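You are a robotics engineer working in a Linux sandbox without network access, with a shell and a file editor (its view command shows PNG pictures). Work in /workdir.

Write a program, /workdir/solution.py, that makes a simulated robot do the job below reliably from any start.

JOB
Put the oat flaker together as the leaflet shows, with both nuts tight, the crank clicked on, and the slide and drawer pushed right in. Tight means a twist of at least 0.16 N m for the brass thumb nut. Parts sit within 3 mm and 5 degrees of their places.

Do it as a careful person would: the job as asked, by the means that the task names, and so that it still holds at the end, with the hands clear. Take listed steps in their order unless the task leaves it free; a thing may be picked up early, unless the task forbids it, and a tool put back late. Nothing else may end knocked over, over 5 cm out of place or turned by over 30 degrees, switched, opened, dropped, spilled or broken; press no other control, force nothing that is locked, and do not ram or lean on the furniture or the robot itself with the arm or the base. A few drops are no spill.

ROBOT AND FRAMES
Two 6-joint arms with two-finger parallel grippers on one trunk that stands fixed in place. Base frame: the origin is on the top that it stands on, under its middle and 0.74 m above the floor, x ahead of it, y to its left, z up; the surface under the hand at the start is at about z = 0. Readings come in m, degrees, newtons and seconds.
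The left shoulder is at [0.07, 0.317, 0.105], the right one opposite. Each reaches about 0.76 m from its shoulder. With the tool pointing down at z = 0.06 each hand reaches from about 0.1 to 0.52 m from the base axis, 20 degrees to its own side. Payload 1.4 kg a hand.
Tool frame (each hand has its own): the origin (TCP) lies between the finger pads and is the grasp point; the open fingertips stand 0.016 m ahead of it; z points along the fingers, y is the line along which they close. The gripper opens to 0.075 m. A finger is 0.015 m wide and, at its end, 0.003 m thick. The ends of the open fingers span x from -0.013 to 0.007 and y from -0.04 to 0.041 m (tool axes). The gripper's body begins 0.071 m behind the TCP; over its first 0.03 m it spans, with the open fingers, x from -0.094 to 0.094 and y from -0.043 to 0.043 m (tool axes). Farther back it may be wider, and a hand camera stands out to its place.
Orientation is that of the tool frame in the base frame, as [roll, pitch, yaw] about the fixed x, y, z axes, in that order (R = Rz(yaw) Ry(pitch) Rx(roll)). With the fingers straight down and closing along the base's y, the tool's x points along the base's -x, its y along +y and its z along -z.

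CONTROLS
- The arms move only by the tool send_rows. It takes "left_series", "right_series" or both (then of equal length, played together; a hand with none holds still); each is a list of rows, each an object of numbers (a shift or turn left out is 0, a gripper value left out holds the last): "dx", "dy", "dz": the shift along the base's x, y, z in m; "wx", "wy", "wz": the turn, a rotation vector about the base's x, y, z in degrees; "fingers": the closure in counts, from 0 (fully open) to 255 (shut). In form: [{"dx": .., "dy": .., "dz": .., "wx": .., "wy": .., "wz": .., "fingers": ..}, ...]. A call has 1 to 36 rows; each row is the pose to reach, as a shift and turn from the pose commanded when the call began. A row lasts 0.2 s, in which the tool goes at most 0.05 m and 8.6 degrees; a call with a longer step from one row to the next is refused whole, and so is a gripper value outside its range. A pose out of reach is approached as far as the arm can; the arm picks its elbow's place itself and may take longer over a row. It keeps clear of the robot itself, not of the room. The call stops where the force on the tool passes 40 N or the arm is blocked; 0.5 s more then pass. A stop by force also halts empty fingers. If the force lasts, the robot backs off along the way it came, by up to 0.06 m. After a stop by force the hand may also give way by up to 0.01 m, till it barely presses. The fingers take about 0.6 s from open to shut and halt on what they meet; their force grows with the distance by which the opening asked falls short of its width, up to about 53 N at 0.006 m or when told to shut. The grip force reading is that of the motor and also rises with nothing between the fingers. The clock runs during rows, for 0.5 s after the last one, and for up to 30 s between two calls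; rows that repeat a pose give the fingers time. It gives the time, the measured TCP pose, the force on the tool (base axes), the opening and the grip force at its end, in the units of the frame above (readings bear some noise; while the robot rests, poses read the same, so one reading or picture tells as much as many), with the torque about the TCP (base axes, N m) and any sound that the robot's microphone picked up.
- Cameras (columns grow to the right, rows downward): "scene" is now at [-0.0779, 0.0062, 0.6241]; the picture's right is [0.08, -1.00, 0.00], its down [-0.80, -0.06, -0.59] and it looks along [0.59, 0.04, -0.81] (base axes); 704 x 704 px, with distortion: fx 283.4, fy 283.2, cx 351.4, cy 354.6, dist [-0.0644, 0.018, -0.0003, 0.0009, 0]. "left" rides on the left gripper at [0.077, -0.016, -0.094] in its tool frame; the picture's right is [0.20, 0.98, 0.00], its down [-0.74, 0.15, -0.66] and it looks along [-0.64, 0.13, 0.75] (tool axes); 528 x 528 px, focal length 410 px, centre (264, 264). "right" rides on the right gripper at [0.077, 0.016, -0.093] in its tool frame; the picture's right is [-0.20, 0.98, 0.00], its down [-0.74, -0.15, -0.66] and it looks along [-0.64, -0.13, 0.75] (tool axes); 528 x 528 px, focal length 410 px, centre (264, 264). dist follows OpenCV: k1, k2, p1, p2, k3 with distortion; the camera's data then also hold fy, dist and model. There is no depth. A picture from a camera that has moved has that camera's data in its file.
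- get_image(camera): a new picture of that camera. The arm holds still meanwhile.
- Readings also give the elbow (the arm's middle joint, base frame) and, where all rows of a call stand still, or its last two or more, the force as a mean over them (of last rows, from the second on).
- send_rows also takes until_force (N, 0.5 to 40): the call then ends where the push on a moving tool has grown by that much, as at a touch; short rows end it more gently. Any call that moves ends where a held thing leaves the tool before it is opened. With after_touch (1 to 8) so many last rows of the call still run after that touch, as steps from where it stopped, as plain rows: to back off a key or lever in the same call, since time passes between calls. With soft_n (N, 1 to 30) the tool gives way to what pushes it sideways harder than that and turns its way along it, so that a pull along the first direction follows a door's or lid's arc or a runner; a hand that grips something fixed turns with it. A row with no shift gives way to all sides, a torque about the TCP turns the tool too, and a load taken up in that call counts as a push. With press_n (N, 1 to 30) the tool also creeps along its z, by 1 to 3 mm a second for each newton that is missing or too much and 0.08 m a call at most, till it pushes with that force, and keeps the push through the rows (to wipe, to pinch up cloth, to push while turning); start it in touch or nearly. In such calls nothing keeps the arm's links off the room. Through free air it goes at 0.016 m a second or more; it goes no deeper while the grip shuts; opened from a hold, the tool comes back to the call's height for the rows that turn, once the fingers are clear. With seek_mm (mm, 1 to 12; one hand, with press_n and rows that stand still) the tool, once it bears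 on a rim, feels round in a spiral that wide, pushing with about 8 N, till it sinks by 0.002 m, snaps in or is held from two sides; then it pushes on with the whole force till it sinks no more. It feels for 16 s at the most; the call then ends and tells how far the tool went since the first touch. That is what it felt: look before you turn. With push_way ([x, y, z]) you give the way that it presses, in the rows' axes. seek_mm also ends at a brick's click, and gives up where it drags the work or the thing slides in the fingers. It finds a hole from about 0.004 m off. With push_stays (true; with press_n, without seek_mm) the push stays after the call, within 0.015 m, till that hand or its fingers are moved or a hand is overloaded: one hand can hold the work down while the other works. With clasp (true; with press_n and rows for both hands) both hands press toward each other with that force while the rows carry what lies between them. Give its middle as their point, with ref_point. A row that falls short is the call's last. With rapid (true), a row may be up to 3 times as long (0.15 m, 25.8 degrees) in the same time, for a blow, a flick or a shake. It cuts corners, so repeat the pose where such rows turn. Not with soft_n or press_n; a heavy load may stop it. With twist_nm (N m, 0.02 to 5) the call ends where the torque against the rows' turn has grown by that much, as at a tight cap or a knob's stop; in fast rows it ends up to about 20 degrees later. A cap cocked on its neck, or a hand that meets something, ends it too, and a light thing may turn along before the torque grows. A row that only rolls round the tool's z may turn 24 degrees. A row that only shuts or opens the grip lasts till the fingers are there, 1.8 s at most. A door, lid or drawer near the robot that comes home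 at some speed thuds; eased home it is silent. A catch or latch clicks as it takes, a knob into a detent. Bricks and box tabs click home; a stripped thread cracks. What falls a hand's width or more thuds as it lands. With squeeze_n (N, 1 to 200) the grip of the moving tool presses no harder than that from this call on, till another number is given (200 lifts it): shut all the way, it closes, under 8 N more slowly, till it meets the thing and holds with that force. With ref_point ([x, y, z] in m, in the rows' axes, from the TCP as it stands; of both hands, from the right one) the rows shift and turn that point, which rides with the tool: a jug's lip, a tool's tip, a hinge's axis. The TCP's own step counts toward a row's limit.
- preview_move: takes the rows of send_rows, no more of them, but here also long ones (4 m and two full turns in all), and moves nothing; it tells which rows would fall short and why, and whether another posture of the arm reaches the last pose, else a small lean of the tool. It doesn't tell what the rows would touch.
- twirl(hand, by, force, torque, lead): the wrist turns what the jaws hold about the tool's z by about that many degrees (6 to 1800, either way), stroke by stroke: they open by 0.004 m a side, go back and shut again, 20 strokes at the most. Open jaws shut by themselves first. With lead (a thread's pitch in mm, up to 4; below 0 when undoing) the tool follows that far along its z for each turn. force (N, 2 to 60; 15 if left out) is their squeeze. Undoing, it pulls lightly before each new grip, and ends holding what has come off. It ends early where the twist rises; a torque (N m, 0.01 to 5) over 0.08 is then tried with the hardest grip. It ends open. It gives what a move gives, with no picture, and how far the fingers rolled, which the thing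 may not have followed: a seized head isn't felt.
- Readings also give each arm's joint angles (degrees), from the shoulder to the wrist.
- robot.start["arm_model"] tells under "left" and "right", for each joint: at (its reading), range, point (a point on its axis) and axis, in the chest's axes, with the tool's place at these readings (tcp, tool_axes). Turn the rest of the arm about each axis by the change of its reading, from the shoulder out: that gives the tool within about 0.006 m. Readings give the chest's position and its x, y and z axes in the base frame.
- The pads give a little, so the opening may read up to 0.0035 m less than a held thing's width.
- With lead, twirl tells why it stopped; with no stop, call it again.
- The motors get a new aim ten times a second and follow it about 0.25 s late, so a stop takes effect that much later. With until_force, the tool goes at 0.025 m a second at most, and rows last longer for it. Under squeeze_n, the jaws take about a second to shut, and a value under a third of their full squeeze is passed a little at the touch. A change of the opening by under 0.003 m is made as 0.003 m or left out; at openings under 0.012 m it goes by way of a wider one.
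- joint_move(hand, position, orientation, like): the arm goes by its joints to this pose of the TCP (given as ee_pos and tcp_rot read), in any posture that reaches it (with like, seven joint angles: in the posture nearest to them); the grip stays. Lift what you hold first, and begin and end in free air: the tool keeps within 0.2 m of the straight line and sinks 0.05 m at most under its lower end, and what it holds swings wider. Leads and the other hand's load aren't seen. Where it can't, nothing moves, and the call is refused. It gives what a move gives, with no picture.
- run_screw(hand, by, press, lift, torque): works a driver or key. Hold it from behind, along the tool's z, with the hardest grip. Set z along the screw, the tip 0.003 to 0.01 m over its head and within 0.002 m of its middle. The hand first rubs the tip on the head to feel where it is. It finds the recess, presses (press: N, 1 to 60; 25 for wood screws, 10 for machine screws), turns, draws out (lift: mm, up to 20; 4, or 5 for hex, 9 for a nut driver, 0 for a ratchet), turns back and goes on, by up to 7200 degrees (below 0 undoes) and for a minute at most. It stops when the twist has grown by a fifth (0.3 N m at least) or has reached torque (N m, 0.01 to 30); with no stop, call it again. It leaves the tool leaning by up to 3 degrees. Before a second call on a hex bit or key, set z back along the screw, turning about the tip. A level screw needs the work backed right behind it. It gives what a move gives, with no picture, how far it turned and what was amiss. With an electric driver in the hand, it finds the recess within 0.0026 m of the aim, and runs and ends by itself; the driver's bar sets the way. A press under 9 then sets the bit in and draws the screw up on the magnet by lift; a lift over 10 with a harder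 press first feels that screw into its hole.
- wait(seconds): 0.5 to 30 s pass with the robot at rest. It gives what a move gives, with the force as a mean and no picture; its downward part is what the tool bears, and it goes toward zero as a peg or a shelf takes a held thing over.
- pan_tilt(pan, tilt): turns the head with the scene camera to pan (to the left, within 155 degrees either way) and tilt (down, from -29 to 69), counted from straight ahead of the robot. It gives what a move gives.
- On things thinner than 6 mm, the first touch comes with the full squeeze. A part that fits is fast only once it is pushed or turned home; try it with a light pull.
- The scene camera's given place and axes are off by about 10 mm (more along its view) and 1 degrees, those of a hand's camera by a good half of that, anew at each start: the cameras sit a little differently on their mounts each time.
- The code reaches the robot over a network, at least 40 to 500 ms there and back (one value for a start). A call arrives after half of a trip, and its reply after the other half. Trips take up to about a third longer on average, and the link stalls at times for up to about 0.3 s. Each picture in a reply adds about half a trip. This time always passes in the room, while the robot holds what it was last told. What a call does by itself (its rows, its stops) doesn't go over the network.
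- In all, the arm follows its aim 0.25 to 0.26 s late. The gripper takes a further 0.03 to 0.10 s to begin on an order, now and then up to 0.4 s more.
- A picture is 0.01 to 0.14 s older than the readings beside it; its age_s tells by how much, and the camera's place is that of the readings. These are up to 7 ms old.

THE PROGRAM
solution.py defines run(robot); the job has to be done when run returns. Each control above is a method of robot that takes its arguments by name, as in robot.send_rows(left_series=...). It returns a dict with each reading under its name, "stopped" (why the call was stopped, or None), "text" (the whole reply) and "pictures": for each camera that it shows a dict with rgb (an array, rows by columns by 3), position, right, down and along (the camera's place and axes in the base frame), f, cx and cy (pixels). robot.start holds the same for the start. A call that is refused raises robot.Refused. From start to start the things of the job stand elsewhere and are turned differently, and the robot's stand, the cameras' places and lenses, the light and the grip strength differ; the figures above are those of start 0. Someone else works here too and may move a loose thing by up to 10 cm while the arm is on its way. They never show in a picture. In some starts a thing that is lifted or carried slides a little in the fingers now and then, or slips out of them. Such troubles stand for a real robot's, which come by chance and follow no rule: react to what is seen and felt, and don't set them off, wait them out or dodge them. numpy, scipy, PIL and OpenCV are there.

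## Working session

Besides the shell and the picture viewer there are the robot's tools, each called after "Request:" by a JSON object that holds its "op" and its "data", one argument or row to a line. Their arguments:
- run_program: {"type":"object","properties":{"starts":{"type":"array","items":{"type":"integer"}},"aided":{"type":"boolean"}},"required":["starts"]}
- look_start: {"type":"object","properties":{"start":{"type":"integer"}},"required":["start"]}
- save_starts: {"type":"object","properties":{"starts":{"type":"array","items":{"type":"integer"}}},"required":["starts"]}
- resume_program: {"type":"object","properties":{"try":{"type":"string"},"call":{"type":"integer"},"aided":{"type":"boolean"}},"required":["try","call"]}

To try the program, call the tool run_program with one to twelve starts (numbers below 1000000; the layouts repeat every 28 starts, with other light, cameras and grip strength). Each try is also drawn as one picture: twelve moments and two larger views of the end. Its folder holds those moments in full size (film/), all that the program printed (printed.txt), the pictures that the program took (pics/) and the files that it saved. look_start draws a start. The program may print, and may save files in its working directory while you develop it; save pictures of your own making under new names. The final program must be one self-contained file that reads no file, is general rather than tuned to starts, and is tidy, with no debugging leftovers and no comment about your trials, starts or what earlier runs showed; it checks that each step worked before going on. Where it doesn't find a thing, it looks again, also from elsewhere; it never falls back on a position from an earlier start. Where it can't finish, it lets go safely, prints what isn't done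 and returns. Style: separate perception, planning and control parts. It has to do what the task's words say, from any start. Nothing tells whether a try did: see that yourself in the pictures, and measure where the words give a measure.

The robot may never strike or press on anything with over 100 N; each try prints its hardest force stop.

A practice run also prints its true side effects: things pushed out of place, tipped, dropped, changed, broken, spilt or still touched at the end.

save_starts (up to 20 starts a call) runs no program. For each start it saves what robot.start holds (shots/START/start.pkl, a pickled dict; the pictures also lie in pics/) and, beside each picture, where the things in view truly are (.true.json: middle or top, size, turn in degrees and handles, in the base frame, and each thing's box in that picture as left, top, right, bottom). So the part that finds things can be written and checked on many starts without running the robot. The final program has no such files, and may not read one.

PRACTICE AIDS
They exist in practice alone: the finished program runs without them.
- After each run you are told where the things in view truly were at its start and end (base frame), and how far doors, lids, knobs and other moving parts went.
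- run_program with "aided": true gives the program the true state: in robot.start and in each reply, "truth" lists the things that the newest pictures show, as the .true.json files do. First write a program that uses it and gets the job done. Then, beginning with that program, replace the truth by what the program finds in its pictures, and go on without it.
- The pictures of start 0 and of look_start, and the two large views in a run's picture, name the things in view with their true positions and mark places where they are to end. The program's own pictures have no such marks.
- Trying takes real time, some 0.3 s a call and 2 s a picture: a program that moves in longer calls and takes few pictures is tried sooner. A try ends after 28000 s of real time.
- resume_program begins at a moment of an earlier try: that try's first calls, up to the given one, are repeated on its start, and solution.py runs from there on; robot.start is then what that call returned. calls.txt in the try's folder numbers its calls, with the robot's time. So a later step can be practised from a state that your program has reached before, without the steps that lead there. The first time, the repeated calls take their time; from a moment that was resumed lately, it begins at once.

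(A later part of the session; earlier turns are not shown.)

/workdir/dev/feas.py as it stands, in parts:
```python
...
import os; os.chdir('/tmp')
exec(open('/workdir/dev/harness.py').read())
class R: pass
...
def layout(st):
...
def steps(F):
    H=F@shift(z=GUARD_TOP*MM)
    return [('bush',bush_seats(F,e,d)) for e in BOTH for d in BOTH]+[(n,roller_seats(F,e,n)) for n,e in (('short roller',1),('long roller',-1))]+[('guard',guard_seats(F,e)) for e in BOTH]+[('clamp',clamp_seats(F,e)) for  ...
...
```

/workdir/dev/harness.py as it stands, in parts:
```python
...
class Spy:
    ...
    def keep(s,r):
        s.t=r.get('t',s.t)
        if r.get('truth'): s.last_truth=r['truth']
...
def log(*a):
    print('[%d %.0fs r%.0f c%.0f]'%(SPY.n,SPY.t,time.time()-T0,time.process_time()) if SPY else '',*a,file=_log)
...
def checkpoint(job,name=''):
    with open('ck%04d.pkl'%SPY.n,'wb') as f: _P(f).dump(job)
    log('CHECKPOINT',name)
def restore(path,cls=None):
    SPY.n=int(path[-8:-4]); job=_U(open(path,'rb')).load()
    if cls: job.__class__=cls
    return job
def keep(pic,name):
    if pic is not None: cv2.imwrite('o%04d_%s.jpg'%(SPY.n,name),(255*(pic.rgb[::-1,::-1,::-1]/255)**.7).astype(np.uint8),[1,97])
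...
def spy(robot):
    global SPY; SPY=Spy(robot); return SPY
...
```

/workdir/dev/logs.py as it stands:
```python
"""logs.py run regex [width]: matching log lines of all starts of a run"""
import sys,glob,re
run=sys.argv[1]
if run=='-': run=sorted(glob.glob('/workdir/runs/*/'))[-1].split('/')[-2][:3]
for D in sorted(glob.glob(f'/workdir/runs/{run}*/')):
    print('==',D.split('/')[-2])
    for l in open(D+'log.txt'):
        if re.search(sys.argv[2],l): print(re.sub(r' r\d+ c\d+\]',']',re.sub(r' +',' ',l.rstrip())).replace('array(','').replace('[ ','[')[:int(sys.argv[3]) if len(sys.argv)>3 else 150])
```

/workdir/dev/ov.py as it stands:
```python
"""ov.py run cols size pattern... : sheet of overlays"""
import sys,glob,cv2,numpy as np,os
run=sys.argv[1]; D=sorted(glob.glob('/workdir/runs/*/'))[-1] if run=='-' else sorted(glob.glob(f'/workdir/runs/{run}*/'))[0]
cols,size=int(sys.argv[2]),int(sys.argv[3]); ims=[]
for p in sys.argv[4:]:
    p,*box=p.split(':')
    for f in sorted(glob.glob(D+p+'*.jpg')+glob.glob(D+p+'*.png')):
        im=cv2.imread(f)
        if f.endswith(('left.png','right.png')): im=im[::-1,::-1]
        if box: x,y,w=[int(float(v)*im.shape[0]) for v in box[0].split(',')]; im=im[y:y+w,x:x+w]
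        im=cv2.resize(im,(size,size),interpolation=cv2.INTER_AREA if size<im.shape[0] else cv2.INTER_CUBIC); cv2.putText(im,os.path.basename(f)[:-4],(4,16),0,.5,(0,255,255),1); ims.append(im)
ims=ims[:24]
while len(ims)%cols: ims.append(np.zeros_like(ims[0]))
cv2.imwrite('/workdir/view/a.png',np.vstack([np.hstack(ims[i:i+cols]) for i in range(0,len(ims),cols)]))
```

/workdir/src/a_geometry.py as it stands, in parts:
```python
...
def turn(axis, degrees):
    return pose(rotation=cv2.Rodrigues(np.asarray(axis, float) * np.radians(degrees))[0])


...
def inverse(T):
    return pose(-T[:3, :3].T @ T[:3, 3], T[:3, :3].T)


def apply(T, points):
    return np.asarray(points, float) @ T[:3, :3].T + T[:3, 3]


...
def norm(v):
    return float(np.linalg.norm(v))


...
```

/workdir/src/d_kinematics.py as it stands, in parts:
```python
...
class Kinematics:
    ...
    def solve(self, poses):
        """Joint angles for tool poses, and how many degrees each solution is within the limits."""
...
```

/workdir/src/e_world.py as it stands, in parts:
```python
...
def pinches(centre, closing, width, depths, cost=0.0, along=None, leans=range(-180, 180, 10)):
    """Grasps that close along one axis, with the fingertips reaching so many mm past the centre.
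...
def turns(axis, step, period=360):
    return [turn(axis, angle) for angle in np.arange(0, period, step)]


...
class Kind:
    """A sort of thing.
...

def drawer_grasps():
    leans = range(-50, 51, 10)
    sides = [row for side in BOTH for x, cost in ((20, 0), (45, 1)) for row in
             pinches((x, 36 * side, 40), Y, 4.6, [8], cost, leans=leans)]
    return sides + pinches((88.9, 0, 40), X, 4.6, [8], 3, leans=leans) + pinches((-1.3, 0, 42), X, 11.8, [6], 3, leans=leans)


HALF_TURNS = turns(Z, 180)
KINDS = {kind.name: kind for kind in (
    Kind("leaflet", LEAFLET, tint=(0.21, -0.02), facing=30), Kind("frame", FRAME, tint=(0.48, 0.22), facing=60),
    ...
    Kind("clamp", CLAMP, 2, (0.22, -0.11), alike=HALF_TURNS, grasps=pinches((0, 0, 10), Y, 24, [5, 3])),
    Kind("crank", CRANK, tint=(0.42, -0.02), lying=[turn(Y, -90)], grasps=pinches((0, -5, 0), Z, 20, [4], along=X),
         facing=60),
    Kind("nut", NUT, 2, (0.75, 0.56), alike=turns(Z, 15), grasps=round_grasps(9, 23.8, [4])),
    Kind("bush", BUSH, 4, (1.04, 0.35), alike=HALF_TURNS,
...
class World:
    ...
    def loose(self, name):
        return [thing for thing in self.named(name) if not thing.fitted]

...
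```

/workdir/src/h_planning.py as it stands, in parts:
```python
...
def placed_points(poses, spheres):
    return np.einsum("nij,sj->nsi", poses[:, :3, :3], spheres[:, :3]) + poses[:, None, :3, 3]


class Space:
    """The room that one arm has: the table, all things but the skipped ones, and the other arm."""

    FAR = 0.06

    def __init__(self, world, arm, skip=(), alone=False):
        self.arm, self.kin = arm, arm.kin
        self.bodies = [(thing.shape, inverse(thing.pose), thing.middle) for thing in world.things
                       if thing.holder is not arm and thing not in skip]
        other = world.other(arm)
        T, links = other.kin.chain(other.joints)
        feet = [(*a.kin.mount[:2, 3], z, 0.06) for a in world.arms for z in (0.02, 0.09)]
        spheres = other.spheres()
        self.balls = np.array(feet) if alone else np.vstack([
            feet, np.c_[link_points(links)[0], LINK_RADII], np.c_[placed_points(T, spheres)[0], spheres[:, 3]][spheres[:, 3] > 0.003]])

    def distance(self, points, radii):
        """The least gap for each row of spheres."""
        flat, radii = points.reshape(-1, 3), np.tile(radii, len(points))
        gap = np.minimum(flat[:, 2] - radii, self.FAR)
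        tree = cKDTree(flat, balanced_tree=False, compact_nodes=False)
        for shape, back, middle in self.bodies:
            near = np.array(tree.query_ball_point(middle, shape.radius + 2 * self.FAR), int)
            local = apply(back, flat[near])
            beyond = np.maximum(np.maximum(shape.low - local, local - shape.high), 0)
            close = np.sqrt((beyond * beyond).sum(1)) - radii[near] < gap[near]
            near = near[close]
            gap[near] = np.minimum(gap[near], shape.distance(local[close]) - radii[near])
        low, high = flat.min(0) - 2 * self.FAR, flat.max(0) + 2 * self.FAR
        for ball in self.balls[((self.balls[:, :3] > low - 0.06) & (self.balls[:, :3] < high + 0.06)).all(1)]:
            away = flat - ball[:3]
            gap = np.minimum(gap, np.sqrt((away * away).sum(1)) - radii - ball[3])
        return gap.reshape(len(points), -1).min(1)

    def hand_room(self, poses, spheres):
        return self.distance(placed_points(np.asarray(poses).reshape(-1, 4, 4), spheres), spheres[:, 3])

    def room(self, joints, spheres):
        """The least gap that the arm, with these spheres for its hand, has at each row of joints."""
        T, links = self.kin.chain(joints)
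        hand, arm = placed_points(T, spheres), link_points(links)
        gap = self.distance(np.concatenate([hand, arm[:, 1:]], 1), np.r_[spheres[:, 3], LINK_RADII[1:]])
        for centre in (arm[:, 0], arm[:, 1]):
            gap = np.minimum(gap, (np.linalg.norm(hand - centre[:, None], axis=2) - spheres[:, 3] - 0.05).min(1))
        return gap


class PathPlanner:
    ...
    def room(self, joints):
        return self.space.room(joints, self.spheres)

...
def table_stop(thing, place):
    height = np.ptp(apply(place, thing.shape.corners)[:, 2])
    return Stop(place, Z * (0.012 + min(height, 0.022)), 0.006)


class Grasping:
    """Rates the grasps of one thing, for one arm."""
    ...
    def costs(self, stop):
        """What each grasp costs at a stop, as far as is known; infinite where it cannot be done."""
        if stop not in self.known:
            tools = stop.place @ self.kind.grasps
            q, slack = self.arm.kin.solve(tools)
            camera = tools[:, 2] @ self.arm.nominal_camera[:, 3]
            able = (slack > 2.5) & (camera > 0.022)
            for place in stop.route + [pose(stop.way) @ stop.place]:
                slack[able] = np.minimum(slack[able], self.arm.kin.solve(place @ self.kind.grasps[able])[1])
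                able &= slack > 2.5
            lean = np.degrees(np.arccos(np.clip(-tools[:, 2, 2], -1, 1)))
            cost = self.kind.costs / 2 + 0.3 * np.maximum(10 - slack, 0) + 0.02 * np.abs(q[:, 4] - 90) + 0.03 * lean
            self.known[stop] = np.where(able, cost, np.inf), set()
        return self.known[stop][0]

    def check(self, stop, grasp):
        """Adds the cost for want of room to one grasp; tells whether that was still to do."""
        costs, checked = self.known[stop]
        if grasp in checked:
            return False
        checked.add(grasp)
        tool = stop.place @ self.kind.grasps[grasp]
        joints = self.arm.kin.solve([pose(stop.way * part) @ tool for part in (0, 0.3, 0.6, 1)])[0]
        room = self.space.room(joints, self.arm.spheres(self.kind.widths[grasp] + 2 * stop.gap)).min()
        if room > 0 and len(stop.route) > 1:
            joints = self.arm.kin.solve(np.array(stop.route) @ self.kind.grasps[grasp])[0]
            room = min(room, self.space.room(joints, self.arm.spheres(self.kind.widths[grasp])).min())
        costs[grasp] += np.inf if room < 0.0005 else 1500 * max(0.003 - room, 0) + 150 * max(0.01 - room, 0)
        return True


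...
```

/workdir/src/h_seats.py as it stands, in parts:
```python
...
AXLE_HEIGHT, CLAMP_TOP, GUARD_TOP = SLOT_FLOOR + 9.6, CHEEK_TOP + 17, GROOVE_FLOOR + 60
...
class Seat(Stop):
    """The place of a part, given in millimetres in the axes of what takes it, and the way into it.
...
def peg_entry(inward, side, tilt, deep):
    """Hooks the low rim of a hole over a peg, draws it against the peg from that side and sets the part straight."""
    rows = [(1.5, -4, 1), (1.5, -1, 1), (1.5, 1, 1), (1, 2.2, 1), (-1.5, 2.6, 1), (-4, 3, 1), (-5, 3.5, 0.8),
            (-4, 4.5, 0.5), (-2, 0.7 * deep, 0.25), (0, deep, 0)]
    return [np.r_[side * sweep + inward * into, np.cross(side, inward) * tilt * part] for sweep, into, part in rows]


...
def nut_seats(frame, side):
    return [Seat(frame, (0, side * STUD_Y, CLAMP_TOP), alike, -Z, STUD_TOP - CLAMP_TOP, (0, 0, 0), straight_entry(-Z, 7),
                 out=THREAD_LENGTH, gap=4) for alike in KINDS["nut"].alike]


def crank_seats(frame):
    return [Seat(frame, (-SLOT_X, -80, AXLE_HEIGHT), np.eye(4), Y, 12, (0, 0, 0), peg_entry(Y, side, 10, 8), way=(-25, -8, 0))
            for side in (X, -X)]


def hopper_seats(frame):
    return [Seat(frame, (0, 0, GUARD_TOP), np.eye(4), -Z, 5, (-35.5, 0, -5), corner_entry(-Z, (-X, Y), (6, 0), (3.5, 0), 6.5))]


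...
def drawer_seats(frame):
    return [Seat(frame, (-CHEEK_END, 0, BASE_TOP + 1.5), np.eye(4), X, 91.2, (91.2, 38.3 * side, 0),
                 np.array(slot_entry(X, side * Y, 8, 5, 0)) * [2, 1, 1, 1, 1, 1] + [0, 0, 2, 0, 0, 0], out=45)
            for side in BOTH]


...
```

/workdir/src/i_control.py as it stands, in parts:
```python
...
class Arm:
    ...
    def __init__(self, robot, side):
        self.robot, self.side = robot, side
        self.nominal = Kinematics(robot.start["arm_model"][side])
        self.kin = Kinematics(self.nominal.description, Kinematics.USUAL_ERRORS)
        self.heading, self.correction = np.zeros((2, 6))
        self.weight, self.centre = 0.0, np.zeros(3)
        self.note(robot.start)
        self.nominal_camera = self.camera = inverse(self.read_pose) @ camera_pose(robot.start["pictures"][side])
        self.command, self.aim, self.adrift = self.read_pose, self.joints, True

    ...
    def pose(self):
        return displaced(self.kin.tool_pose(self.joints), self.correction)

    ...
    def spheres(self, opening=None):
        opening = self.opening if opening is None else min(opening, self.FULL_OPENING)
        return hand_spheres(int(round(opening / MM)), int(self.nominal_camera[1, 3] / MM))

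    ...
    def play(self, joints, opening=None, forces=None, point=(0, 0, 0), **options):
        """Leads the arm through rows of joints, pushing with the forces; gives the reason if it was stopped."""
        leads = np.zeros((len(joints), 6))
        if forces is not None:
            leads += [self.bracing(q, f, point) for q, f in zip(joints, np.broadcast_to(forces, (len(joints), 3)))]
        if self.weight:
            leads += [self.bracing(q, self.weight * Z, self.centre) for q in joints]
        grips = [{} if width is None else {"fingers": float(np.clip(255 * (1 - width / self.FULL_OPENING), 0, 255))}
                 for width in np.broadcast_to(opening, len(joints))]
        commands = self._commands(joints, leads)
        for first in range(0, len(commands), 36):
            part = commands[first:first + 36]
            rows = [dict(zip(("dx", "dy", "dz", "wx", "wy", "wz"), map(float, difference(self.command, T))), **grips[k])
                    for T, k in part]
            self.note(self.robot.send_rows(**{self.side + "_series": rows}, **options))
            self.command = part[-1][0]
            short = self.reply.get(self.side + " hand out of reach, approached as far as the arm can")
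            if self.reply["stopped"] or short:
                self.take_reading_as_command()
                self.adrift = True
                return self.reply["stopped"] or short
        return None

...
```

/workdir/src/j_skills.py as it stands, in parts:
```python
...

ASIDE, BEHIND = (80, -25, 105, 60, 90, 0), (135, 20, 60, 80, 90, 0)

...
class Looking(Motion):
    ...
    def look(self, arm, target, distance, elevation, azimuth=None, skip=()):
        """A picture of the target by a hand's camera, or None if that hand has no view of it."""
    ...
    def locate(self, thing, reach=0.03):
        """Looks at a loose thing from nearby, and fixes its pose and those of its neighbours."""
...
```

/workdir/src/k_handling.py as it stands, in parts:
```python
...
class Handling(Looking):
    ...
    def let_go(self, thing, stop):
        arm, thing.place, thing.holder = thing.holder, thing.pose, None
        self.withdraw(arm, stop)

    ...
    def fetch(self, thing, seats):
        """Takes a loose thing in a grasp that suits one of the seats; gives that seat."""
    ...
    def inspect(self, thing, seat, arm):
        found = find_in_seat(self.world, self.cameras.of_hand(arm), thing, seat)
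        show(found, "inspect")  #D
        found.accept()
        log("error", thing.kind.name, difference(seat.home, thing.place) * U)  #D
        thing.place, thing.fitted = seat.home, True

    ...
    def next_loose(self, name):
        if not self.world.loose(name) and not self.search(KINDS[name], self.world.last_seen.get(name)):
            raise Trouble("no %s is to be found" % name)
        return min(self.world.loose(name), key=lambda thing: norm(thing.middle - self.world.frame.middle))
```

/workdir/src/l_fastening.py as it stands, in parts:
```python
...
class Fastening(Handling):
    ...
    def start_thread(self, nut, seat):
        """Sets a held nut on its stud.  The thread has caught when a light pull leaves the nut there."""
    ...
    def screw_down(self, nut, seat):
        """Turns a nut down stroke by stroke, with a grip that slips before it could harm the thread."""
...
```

```bash
cd /workdir && python - <<'E'
p='src/h_planning.py'; s=open(p).read()
s=s.replace('''class Space:
    """The room that one arm has: the table, all things but the skipped ones, and the other arm."""

    FAR = 0.06
''','''class Space:
    """The room that one arm has: the table, all things but the skipped ones, and the other arm.

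    The robot itself keeps its hands well away from its own body; the guarded spheres of the hand and the
    posts stand for that.
    """

    FAR = 0.06
    GUARDED = np.array([(-20, 0, -50, 127), (94, 0, -74, 76), (-65, 0, -117, 134)]) * MM
''')
s=s.replace('''
    def distance(self, points, radii):''','''        self.posts = [(a.kin.mount[:3, 3], 0.088 * Z, 0.0) for a in world.arms]
        self.posts += [(-0.095 * X, 0.7 * Z, -0.005), (0 * X, 0.072 * Z, -0.024)]
        if not alone:
            self.posts.append((links[0, 0], links[0, 1] - links[0, 0], -0.015))

    def guard_room(self, poses):
        points, gaps = placed_points(poses, self.GUARDED), []
        for foot, span, radius in self.posts:
            nearest = foot + np.clip((points - foot) @ span / (span @ span), 0, 1)[..., None] * span
            gaps.append(np.linalg.norm(points - nearest, axis=2) - self.GUARDED[:, 3] - radius)
        return np.interp(np.min(gaps, axis=(0, 2)), [-0.03, -0.02, 0, 0.025, 0.07], [-0.01, 0.0005, 0.001, 0.01, self.FAR])

    def distance(self, points, radii):''')
s=s.replace('''    def hand_room(self, poses, spheres):
        return self.distance(placed_points(np.asarray(poses).reshape(-1, 4, 4), spheres), spheres[:, 3])

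''','')
s=s.replace('''spheres[:, 3] - 0.05).min(1))
        return gap
''','''spheres[:, 3] - 0.05).min(1))
        return np.minimum(gap, self.guard_room(T))
''')
s=s.replace('''            able = (slack > 2.5) & (camera > 0.022)
''','''            able = (slack > 2.5) & (camera > 0.022) & (self.space.guard_room(tools) > 0)
            for T in self.arm.refused:
                able &= (np.abs(tools - T)[:, :3] * [3, 3, 3, 30]).max(axis=(1, 2)) > 1
''')
s=s.replace("@ self.kind.grasps[grasp]\n        joints = self.arm.kin.solve([pose(stop.way * part) @ tool for part in (0, 0.3, 0.6, 1)])[0]","@ self.kind.grasps[grasp]\n        joints = self.arm.kin.solve([pose(stop.way * part) @ tool for part in (0, 0.3, 0.6, 1)])[0]")
open(p,'w').write(s)
p='src/i_control.py'; s=open(p).read()
s=s.replace("        self.weight, self.centre = 0.0, np.zeros(3)\n","        self.weight, self.centre, self.refused = 0.0, np.zeros(3), []\n")
s=s.replace('''            if self.reply["stopped"] or short:
''','''            if short:
                self.refused.append(self.goal)
            if self.reply["stopped"] or short:
''')
open(p,'w').write(s)
p='src/j_skills.py'; s=open(p).read()
s=s.replace("(80, -25, 105, 60, 90, 0)","(85, -5, 85, 60, 90, 0)")
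open(p,'w').write(s)
p='dev/harness.py'; s=open(p).read()
s=s.replace("    if cls: job.__class__=cls\n","    if cls: job.__class__=cls\n    for a in job.arms: a.__dict__.setdefault('refused',[])\n")
open(p,'w').write(s)
E
cat > dev/why.py <<'E'
"""why.py start step: which grasps work at the source and at the seats"""
exec(open('/workdir/dev/feas.py').read().split("if __name__")[0])
s=layout(int(sys.argv[1])); w=s.world; nth=int(sys.argv[3]) if len(sys.argv)>3 else 0
for name,seats in steps(w.frame.place):
    th=min(w.loose(name),key=lambda t:norm(t.middle-w.frame.middle)) if w.loose(name) else None
    if name.split()[-1]==sys.argv[2] and (nth:=nth-1)<0: break
    th=th or w.add(name,seats[0].home); th.place,th.fitted=seats[0].home,True
print(th.middle*1e3,w.frame.place[:2,3]*1e3)
for arm in w.arms:
    g=Grasping(w,arm,th)
    for stop in [table_stop(th,th.place)]+seats[:4]:
        c=g.costs(stop); ik=np.flatnonzero(np.isfinite(c)); n0=(arm.kin.solve(stop.place@th.kind.grasps)[1]>2.5).sum()
        for k in ik: g.check(stop,k)
        ok=np.flatnonzero(np.isfinite(c)); ok=ok[np.argsort(c[ok])]
        print(arm.side,type(stop).__name__,n0,len(ik),len(ok),[(int(k),round(c[k],1).item(),(stop.place@th.kind.grasps[k])[:3,2].round(1).tolist()) for k in ok[:4]])
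E
python dev/why.py 0 drawer; python dev/why.py 16 drawer
```

```text
[ 227. -362.   29.] [353.32  42.97]
left Stop 1 0 0 []
left Seat 36 33 0 []
left Seat 36 33 0 []
right Stop 44 42 36 [(5, 0.4, [0.1, -0.2, -1.0]), (31, 0.5, [0.1, -0.2, -1.0]), (45, 0.5, [0.0, 0.0, -1.0]), (19, 0.5, [0.0, 0.0, -1.0])]
right Seat 31 28 0 []
right Seat 31 27 0 []
[ 283. -439.   29.] [361.47  11.28]
left Stop 0 0 0 []
left Seat 34 31 0 []
left Seat 34 31 0 []
right Stop 46 44 44 [(3, 0.0, [0.0, 0.0, -1.0]), (29, 0.0, [0.0, 0.0, -1.0]), (4, 0.3, [-0.2, 0.0, -1.0]), (2, 0.4, [0.2, -0.0, -1.0])]
right Seat 32 28 0 []
right Seat 32 28 0 []
```

```bash
cd /workdir && cat >> dev/why.py <<'E'
if len(sys.argv)>4:
  arm=s.right if sys.argv[4]=='r' else s.left; g=Grasping(w,arm,th); stop=([table_stop(th,th.place)]+seats)[int(sys.argv[5])]; rows=[]
  for k in np.flatnonzero(np.isfinite(g.costs(stop))):
    G=th.kind.grasps[k]; out=[]
    for nm,T,wd in [('at',stop.place@G,2*stop.gap),('way',pose(stop.way)@stop.place@G,2*stop.gap)]+[('r%d'%i,P@G,0) for i,P in enumerate(stop.route)]:
        sp=arm.spheres(th.kind.widths[k]+wd); P=placed_points(T[None],sp)[0]
        d=[((t.shape.distance(apply(inverse(t.pose),P))-sp[:,3]).min(),t.kind.name) for t in w.things if t is not th]+[(g.space.guard_room(T[None])[0],'guard!'),((P[:,2]-sp[:,3]).min(),'table'),(g.space.room(arm.kin.solve(T)[0],sp)[0]+1e-6,'all')]
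        out.append((*min(d),nm))
    rows.append((min(out),k))
  for (d,n,nm),k in sorted(rows)[::-1][:8]: print(k,round(d*1e3,1),n,nm,(th.kind.grasps[k][:3,3]*1e3).round(),(stop.place@th.kind.grasps[k])[:3,2].round(1))
E
python dev/why.py 16 drawer 0 r 1 | tail -8
```

```text
73 -8.7 all at [-1. -3. 51.] [-0.   0.3 -0.9]
72 -8.7 all at [-1. -2. 52.] [-0.   0.2 -1. ]
70 -8.7 all at [-1.  0. 52.] [ 0.  0. -1.]
38 -12.2 hopper way [ 39. -36.  45.] [ 0.8  0.  -0.6]
12 -12.2 hopper way [39. 36. 45.] [ 0.8  0.  -0.6]
0 -20.7 all way [16. 36. 47.] [ 0.5  0.  -0.9]
26 -20.7 all way [ 16. -36.  47.] [ 0.5  0.  -0.9]
39 -25.0 hopper way [ 40. -36.  46.] [ 0.6  0.  -0.8]
```

```bash
cd /workdir && cat > /tmp/t.py <<'E'
exec(open('/workdir/dev/feas.py').read().split("if __name__")[0])
s=layout(16); w=s.world; k=KINDS['drawer']; seat=drawer_seats(w.frame.place)[0]
for i in range(62,len(k.grasps)):
    T=seat.place@k.grasps[i]; q,sl=s.right.kin.solve(T); print(i,(k.grasps[i][:3,3]*1e3).round(),T[:3,2].round(1),T[:3,0].round(1),q[0].round(),sl.round())
E
python /tmp/t.py
```

```text
62 [89. -3. 48.] [-0.   0.3 -0.9] [ 0.  -0.9 -0.3] [ 45.  29.  81.  55.  75. -44.] [33.]
63 [89. -4. 47.] [-0.   0.5 -0.9] [ 0.  -0.9 -0.5] [ 41.  22.  92.  44.  67. -45.] [44.]
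64 [89. -5. 46.] [-0.   0.6 -0.8] [ 0.  -0.8 -0.6] [ 38.  18. 102.  32.  59. -45.] [44.]
65 [89. -6. 45.] [-0.   0.8 -0.6] [ 0.  -0.6 -0.8] [ 35.  14. 111.  19.  50. -43.] [35.]
66 [-1.  3. 51.] [ 0.  -0.3 -0.9] [-0.   0.9 -0.3] [ 58.  31.  76.  89. 100. 149.] [-31.]
67 [-1.  2. 52.] [ 0.  -0.2 -1. ] [-0.   1.  -0.2] [ 55.  23.  88.  76.  95. 145.] [-27.]
68 [-1.  2. 52.] [ 0.  -0.2 -1. ] [ 0.  -1.   0.2] [ 62.  41.  63.  84.  94. -28.] [4.]
69 [-1.  0. 52.] [ 0.  0. -1.] [-0.  1.  0.] [ 52.  15.  99.  64.  90. 142.] [-24.]
70 [-1.  0. 52.] [ 0.  0. -1.] [ 0. -1.  0.] [ 60.  31.  76.  71.  90. -31.] [17.]
71 [-1. -2. 52.] [-0.   0.2 -1. ] [-0.   1.   0.2] [ 49.   9. 110.  53.  83. 139.] [-21.]
72 [-1. -2. 52.] [-0.   0.2 -1. ] [ 0.  -1.  -0.2] [ 57.  22.  88.  59.  84. -33.] [29.]
73 [-1. -3. 51.] [-0.   0.3 -0.9] [ 0.  -0.9 -0.3] [ 55.  15.  99.  48.  78. -34.] [40.]
```

```bash
cd /workdir && python - <<'E'
p='src/e_world.py'; s=open(p).read()
old=s[s.index("def drawer_grasps"):s.index("HALF_TURNS =")]
new='''def drawer_grasps():
    leans = range(-60, 61, 10)
    sides = [row for side in BOTH for x, cost in ((20, 0), (45, 1)) for row in
             pinches((x, 36 * side, 40), Y, 4.6, [8], cost, leans=leans)]
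    ends = [row for x, width in ((-1.3, 11.8), (88.9, 4.6)) for row in pinches((x, 0, 46), X, width, [8, 4], 1, leans=leans)]
    return sides + ends


'''
open(p,'w').write(s.replace(old,new))
E
python dev/why.py 16 drawer;  python dev/why.py 0 drawer
cat > dev/exp1.py <<'E'
exec(open('/workdir/dev/harness.py').read())
def run(robot):
    robot=spy(robot); s=restore('/workdir/runs/023_start16/ck0357.pkl',Fastening); w=s.world; F=w.frame.place
    try:
        for side in [-1]:
            th=s.next_loose('nut'); seat=s.fetch(th,nut_seats(F,side)); a=th.holder
            s.start_thread(th,seat); s.let_go(th,seat); th.place=seat.place; th.fitted=True; checkpoint(s,'nut on')
            s.screw_down(th,seat); s.inspect(th,seat,a); checkpoint(s,'nut')
        c=s.next_loose('crank'); s.locate(c)
        keep(s.look(s.left,c.place[:3,3],0.13,20,-80,[c]),'bore')
        keep(s.look(s.right,apply(F,[-.0155,-.092,.1175]),0.12,20,80,w.things),'axle')
    except Exception: log(traceback.format_exc())
E
```

```text
[ 283. -439.   29.] [361.47  11.28]
left Stop 0 0 0 []
left Seat 56 51 0 []
left Seat 56 51 0 []
right Stop 84 82 82 [(3, 0.0, [0.0, 0.0, -1.0]), (32, 0.0, [0.0, 0.0, -1.0]), (4, 0.3, [-0.2, 0.0, -1.0]), (2, 0.4, [0.2, -0.0, -1.0])]
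right Seat 54 48 0 []
right Seat 54 48 0 []
[ 227. -362.   29.] [353.32  42.97]
left Stop 5 4 3 [(41, 4.9, [0.3, -0.8, -0.5]), (57, 5.4, [0.3, -0.8, -0.5]), (12, 8.1, [0.3, -0.8, -0.5])]
left Seat 59 55 0 []
left Seat 59 55 0 []
right Stop 75 72 60 [(5, 0.4, [0.1, -0.2, -1.0]), (34, 0.5, [0.1, -0.2, -1.0]), (74, 0.5, [0.0, 0.0, -1.0]), (50, 0.5, [0.0, 0.0, -1.0])]
right Seat 51 48 0 []
right Seat 51 47 0 []
```

Request:
{"op": "resume_program", "data": {
  "try": "023_start16",
  "call": 357
}}

```text
start 16: the program ran to its end; ended at 1077 s after 129 calls; force stops 0; side effects: none; picture: runs/025_start16/film.png
truly, at the start (base frame, m): bronze bush middle [0.162, 0.149, 0.011], turned 32.0 degrees; bronze bush middle [0.254, 0.206, 0.011], turned -108.0 degrees; bronze bush middle [0.468, 0.038, 0.011], turned 79.0 degrees; bronze bush middle [0.457, 0.405, 0.011], turned -159.0 degrees; long roller middle [0.434, 0.17, 0.024], turned -169.0 degrees; short roller middle [0.494, 0.188, 0.024], turned 11.0 degrees; clear guard middle [0.354, 0.324, 0.035], turned -90.0 degrees; bearing clamp middle [0.259, 0.35, 0.012], turned 135.0 degrees; clear guard middle [0.402, 0.324, 0.035], turned -90.0 degrees; oat hopper middle [0.461, -0.175, 0.056], turned -173.0 degrees; feed slide middle [0.321, -0.31, 0.009], turned 51.0 degrees; hopper lid middle [0.563, -0.343, 0.02], turned -79.0 degrees; flake drawer middle [0.283, -0.439, 0.029], turned -98.0 degrees; brass thumb nut middle [0.191, -0.179, 0.008], turned 128.0 degrees; brass thumb nut middle [0.164, -0.232, 0.008], turned -99.0 degrees; flaker crank middle [0.307, -0.202, 0.01], turned 3.0 degrees
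truly, at the end (base frame, m): bronze bush middle [0.365, -0.051, 0.119], turned -90.0 degrees; bronze bush middle [0.365, 0.051, 0.119], turned -90.0 degrees; bronze bush middle [0.334, -0.051, 0.119], turned -90.0 degrees; bronze bush middle [0.335, 0.051, 0.119], turned 90.0 degrees; long roller middle [0.335, -0.005, 0.118], turned 180.0 degrees; short roller middle [0.365, 0.0, 0.118], turned 0.0 degrees; clear guard middle [0.388, 0.0, 0.108], turned 90.0 degrees; bearing clamp middle [0.349, 0.051, 0.136], turned 90.0 degrees; clear guard middle [0.312, 0.0, 0.108], turned 90.0 degrees; bearing clamp middle [0.349, -0.051, 0.136], turned -91.0 degrees; oat hopper middle [0.461, -0.175, 0.056], turned -173.0 degrees; feed slide middle [0.321, -0.31, 0.009], turned 51.0 degrees; hopper lid middle [0.563, -0.343, 0.02], turned -79.0 degrees; flake drawer middle [0.283, -0.439, 0.029], turned -98.0 degrees; brass thumb nut middle [0.35, 0.051, 0.156], turned 149.0 degrees; brass thumb nut middle [0.35, -0.051, 0.156], turned 18.0 degrees
```

```bash
cd /workdir && python dev/logs.py - '^(?!.*(stroke |fit ))' 200; python dev/logs.py - 'stroke ' 200 | awk '{printf "%s ",$4}'; python dev/ov.py - 2 700 '*bore:0.25,0.15,0.5' '*axle:0.25,0.15,0.5'
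```

```text
== 025_start16
[360 770s] moves nut [153.71 -230.49 8.01] [('right', 200, [0.49, -0.12, -0.87]), [340.07, -47.17]))]
[364 778s] closed 23.099999999999998 23.8 [-1.21 0.96 -0.39 -0.28 -0.27 0.26] [1.3 1.1 3.1]
[365 780s] lifted [0.08 0.18 -0.01 -0.52 0.23 -0.03] [0. 0.07 0.04 -0.93 0.03 -0. ] [0.4 0. -2. ]
[370 789s] hover [-0.54 -1.36 -3.26 -0.2 0.93 0.18]
[371 792s] pulled 0 [0.01 0.69 2.92 -0.15 0.47 -0.25] [-0.1 -2.6 -4.4]
[374 795s] CHECKPOINT nut on
[374 795s] strokes right 15 -0.9659258262890682
[431 976s] tighten 0.08 0.07
[432 977s] tighten 0.05 0.08
[433 978s] tighten 0.19 0.02
[434 979s] tighten 0.14 0.05
[435 980s] tighten 0.10 0.03
[436 981s] tighten 0.09 0.08
[437 982s] tighten 0.13 0.04
[438 984s] tighten 0.14 0.01
[439 984s] tighten 0.16 0.06
[440 986s] tighten 0.18 0.07
[441 986s] tighten 0.16 0.07
[442 987s] tighten 0.12 0.07
[443 988s] tighten 0.17 0.06
[444 990s] tighten 0.17 0.05
[445 990s] tighten 0.13 0.06
[446 992s] tighten 0.12 0.05
[451 1004s] tighten 0.08 0.13
[452 1006s] tighten 0.08 0.07
[453 1006s] tighten 0.13 0.02
[454 1008s] tighten 0.05 0.05
[455 1008s] tighten 0.14 0.1
[456 1010s] tighten 0.11 0.07
[457 1011s] tighten 0.14 0.08
[458 1012s] tighten 0.09 0.03
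[459 1013s] tighten 0.14 0.06
[460 1014s] tighten 0.17 0.03
[461 1015s] tighten 0.13 0.02
[462 1016s] tighten 0.14 0.06
[463 1017s] tighten 0.10 0.05
[464 1018s] tighten 0.13 0.04
[465 1019s] tighten 0.12 0.05
[466 1020s] tighten 0.17 0.08
[474 1042s] tighten 0.34 0.3
[478 1046s] error nut [0.01 -0.84 2.55 0.46 -0.01 0.17]
[478 1046s] CHECKPOINT nut
 0.02 0.04 0.06 0.05 0.12 0.03 0.12 0.10 0.08 0.06 0.11 0.07 0.12 0.11 0.11 0.09 0.10 0.15 0.16 0.10 0.30 
```

View /workdir/view/a.png

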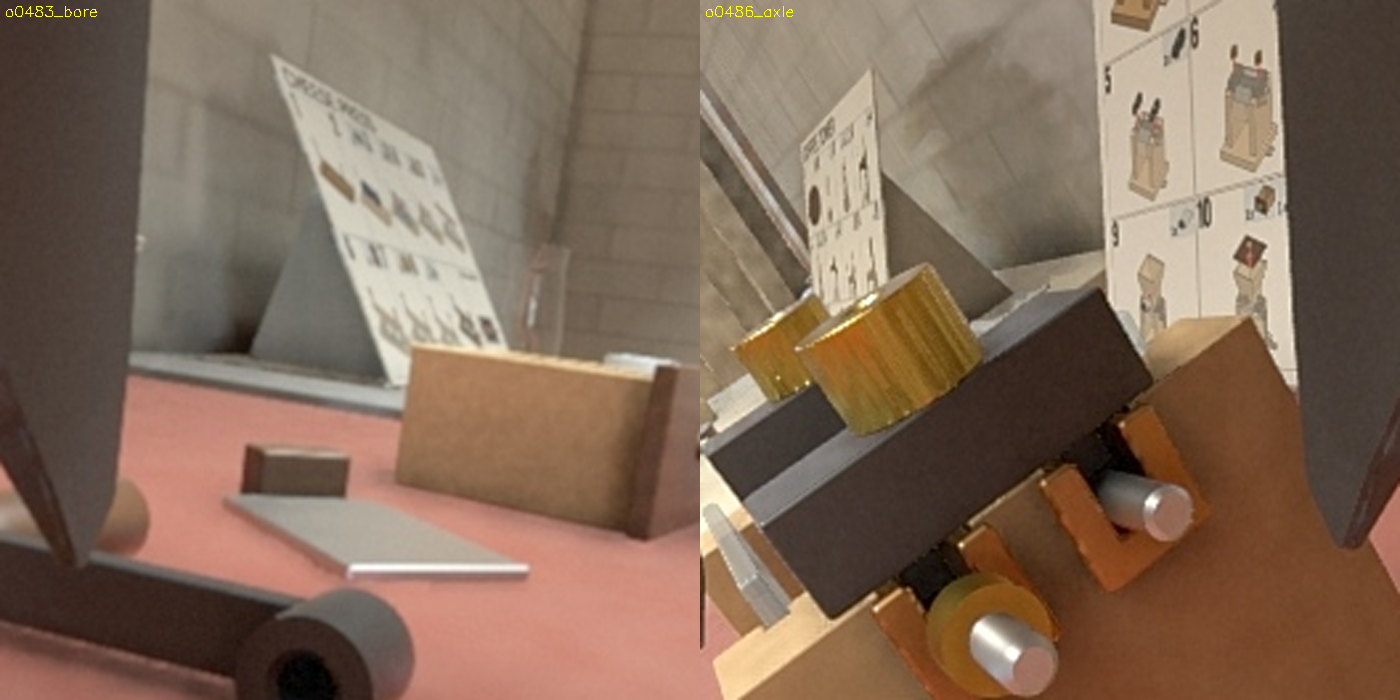

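```bash
cd /workdir && python dev/why.py 16 drawer 0 r 1 | tail -8; python dev/logs.py 018 'closed' | head -30 | tail -14
```

```text
93 -3.3 hopper way [ -1. -10.  52.] [-0.   0.9 -0.5]
92 -3.4 hopper way [-1. -7. 50.] [-0.   0.9 -0.5]
90 -4.3 hopper way [-1. -6. 51.] [-0.   0.8 -0.6]
88 -4.8 hopper way [-1. -5. 52.] [-0.   0.6 -0.8]
91 -5.2 hopper way [-1. -9. 54.] [-0.   0.8 -0.6]
89 -5.8 hopper way [-1. -8. 55.] [-0.   0.6 -0.8]
42 -6.1 frame at [ 38. -36.  44.] [ 0.9  0.  -0.5]
13 -6.1 frame at [38. 36. 44.] [ 0.9  0.  -0.5]
[141 298s] closed 29.4 30.0 [-0.55 0.36 -3.65 -0.4 -0.1 0.01] [2.1 -1.4 0.3]
[164 330s] closed 29.4 30.0 [-0.72 0.74 1.09 0.2 0.1 -0.02] [-0.6 0.9 1.7]
[188 373s] closed 3.2 3.8 [-0.24 0.25 -0.45 -0.11 -0.12 -0.31] [-1.4 0.4 1.5]
[220 436s] closed 3.2 3.8 [0.56 -1.34 0.44 -0.11 -0.04 0.1 ] [-1.6 0.2 1.8]
[238 468s] closed 23.400000000000002 24.0 [-0.27 -0.94 -1.26 0.32 -0.09 0.16] [-0.4 -0.1 2.5]
[256 495s] closed 23.8 24.0 [0.44 0.04 -0.44 0.24 0.12 0.07] [2.2 0.2 2.1]
== 018_start21
[45 114s] closed 30.4 30.8 [-1.36 0.1 -0.57 0.02 0.05 -0.09] [1.7 3.3 1.1]
[58 148s] closed 30.4 30.8 [-1.09 0.86 0.21 -0.03 0.2 -0.13] [-0.3 -0.5 0.5]
[77 188s] closed 30.4 30.8 [0.63 0.1 1.92 0.17 -0.21 -0.17] [-0.1 1. 2.3]
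[96 225s] closed 30.4 30.8 [-0.4 -0.52 1.17 0.16 0.22 -0.2 ] [-1.6 0.3 2. ]
== 018_start7
[49 104s] closed 30.599999999999998 30.8 [0.57 0.31 1.01 -0.02 0.28 0.17] [-3. -1.7 1. ]
[69 147s] closed 30.599999999999998 30.8 [-0.17 -0.13 0.96 0.15 -0.05 -0.21] [-1. -0.3 1.9]
```

```bash
cd /workdir && python - <<'E'
p='src/e_world.py'; s=open(p).read()
s=s.replace('''    Kind("crank", CRANK, tint=(0.42, -0.02), lying=[turn(Y, -90)], grasps=pinches((0, -5, 0), Z, 20, [4], along=X),
         facing=60),
''','''    Kind("crank", CRANK, tint=(0.42, -0.02), lying=[turn(Y, -90), turn(Y, 90)], grasps=crank_grasps(), facing=60),
''')
s=s.replace('''HALF_TURNS = ''','''def crank_grasps():
    return [row for side in BOTH for z in (-22, -30) for row in
            pinches((0, -15.5, z), Y, 5, [4], (z < -25) * 1.5, side * X, range(-50, 51, 10))]


HALF_TURNS = ''')
open(p,'w').write(s)
p='src/h_seats.py'; s=open(p).read()
old=s[s.index("def crank_seats"):s.index("def hopper_seats")]
s=s.replace(old,'''def crank_seats(frame):
    return [Seat(frame, (-SLOT_X, -80, AXLE_HEIGHT), spin, Y, 12, (0, 0, 0), peg_entry(Y, spin[:3, 2], 10, 7),
                 way=22 * spin[:3, 0] * np.sign(spin[2, 0] + 0.5 * spin[0, 0]), gap=4) for spin in turns(Y, 15)]


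''')
s=s.replace("+ [0, 0, 2, 0, 0, 0], out=45)","+ [0, 0, 2, 0, 0, 0], out=50,\n                 way=(-4, 0, 18))")
open(p,'w').write(s)
E
python dev/why.py 16 drawer | grep right;  python dev/feas.py crank,drawer
```

```text
right Stop 84 82 82 [(3, 0.0, [0.0, 0.0, -1.0]), (32, 0.0, [0.0, 0.0, -1.0]), (4, 0.3, [-0.2, 0.0, -1.0]), (2, 0.4, [0.2, -0.0, -1.0])]
right Seat 55 51 5 [(90, 5.4, [-0.0, 0.8, -0.6]), (92, 6.1, [-0.0, 0.9, -0.5]), (89, 7.0, [-0.0, 0.6, -0.8]), (93, 7.3, [-0.0, 0.9, -0.5])]
right Seat 55 51 5 [(90, 5.4, [-0.0, 0.8, -0.6]), (92, 6.1, [-0.0, 0.9, -0.5]), (89, 7.0, [-0.0, 0.6, -0.8]), (93, 7.3, [-0.0, 0.9, -0.5])]
0 y+0.04 cr:? dr:rr 1s
1 y+0.07 cr:r dr:rr 2s
2 y-0.04 cr:? dr:r 0s
3 y+0.00 cr:? dr:r 1s
4 y+0.11 cr:? dr:r 0s
5 y-0.00 cr:? dr:r 0s
6 y+0.01 cr:r dr:rr 2s
7 y-0.10 cr:? dr:r 0s
8 y-0.00 cr:r dr:r 1s
9 y+0.09 cr:rr dr:rl 2s
10 y-0.00 cr:r dr:rl 2s
11 y-0.09 cr:? dr:r 1s
12 y-0.10 cr:r dr:r 1s
13 y-0.11 cr:? dr:r 0s
14 y+0.01 cr:? dr:r 0s
15 y-0.00 cr:r dr:rr 2s
16 y+0.01 cr:r dr:rl 2s
17 y+0.01 cr:? dr:r 1s
18 y-0.10 cr:? dr:r 1s
19 y+0.00 cr:r dr:r 0s
20 y-0.06 cr:? dr:r 1s
21 y-0.00 cr:r dr:rr 1s
22 y+0.00 cr:r dr:rr 2s
23 y+0.05 cr:r dr:r 1s
24 y+0.11 cr:r dr:l 0s
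25 y+0.05 cr:r dr:r 0s
26 y+0.01 cr:? dr:rr 1s
27 y-0.09 cr:? dr:r 0s
```

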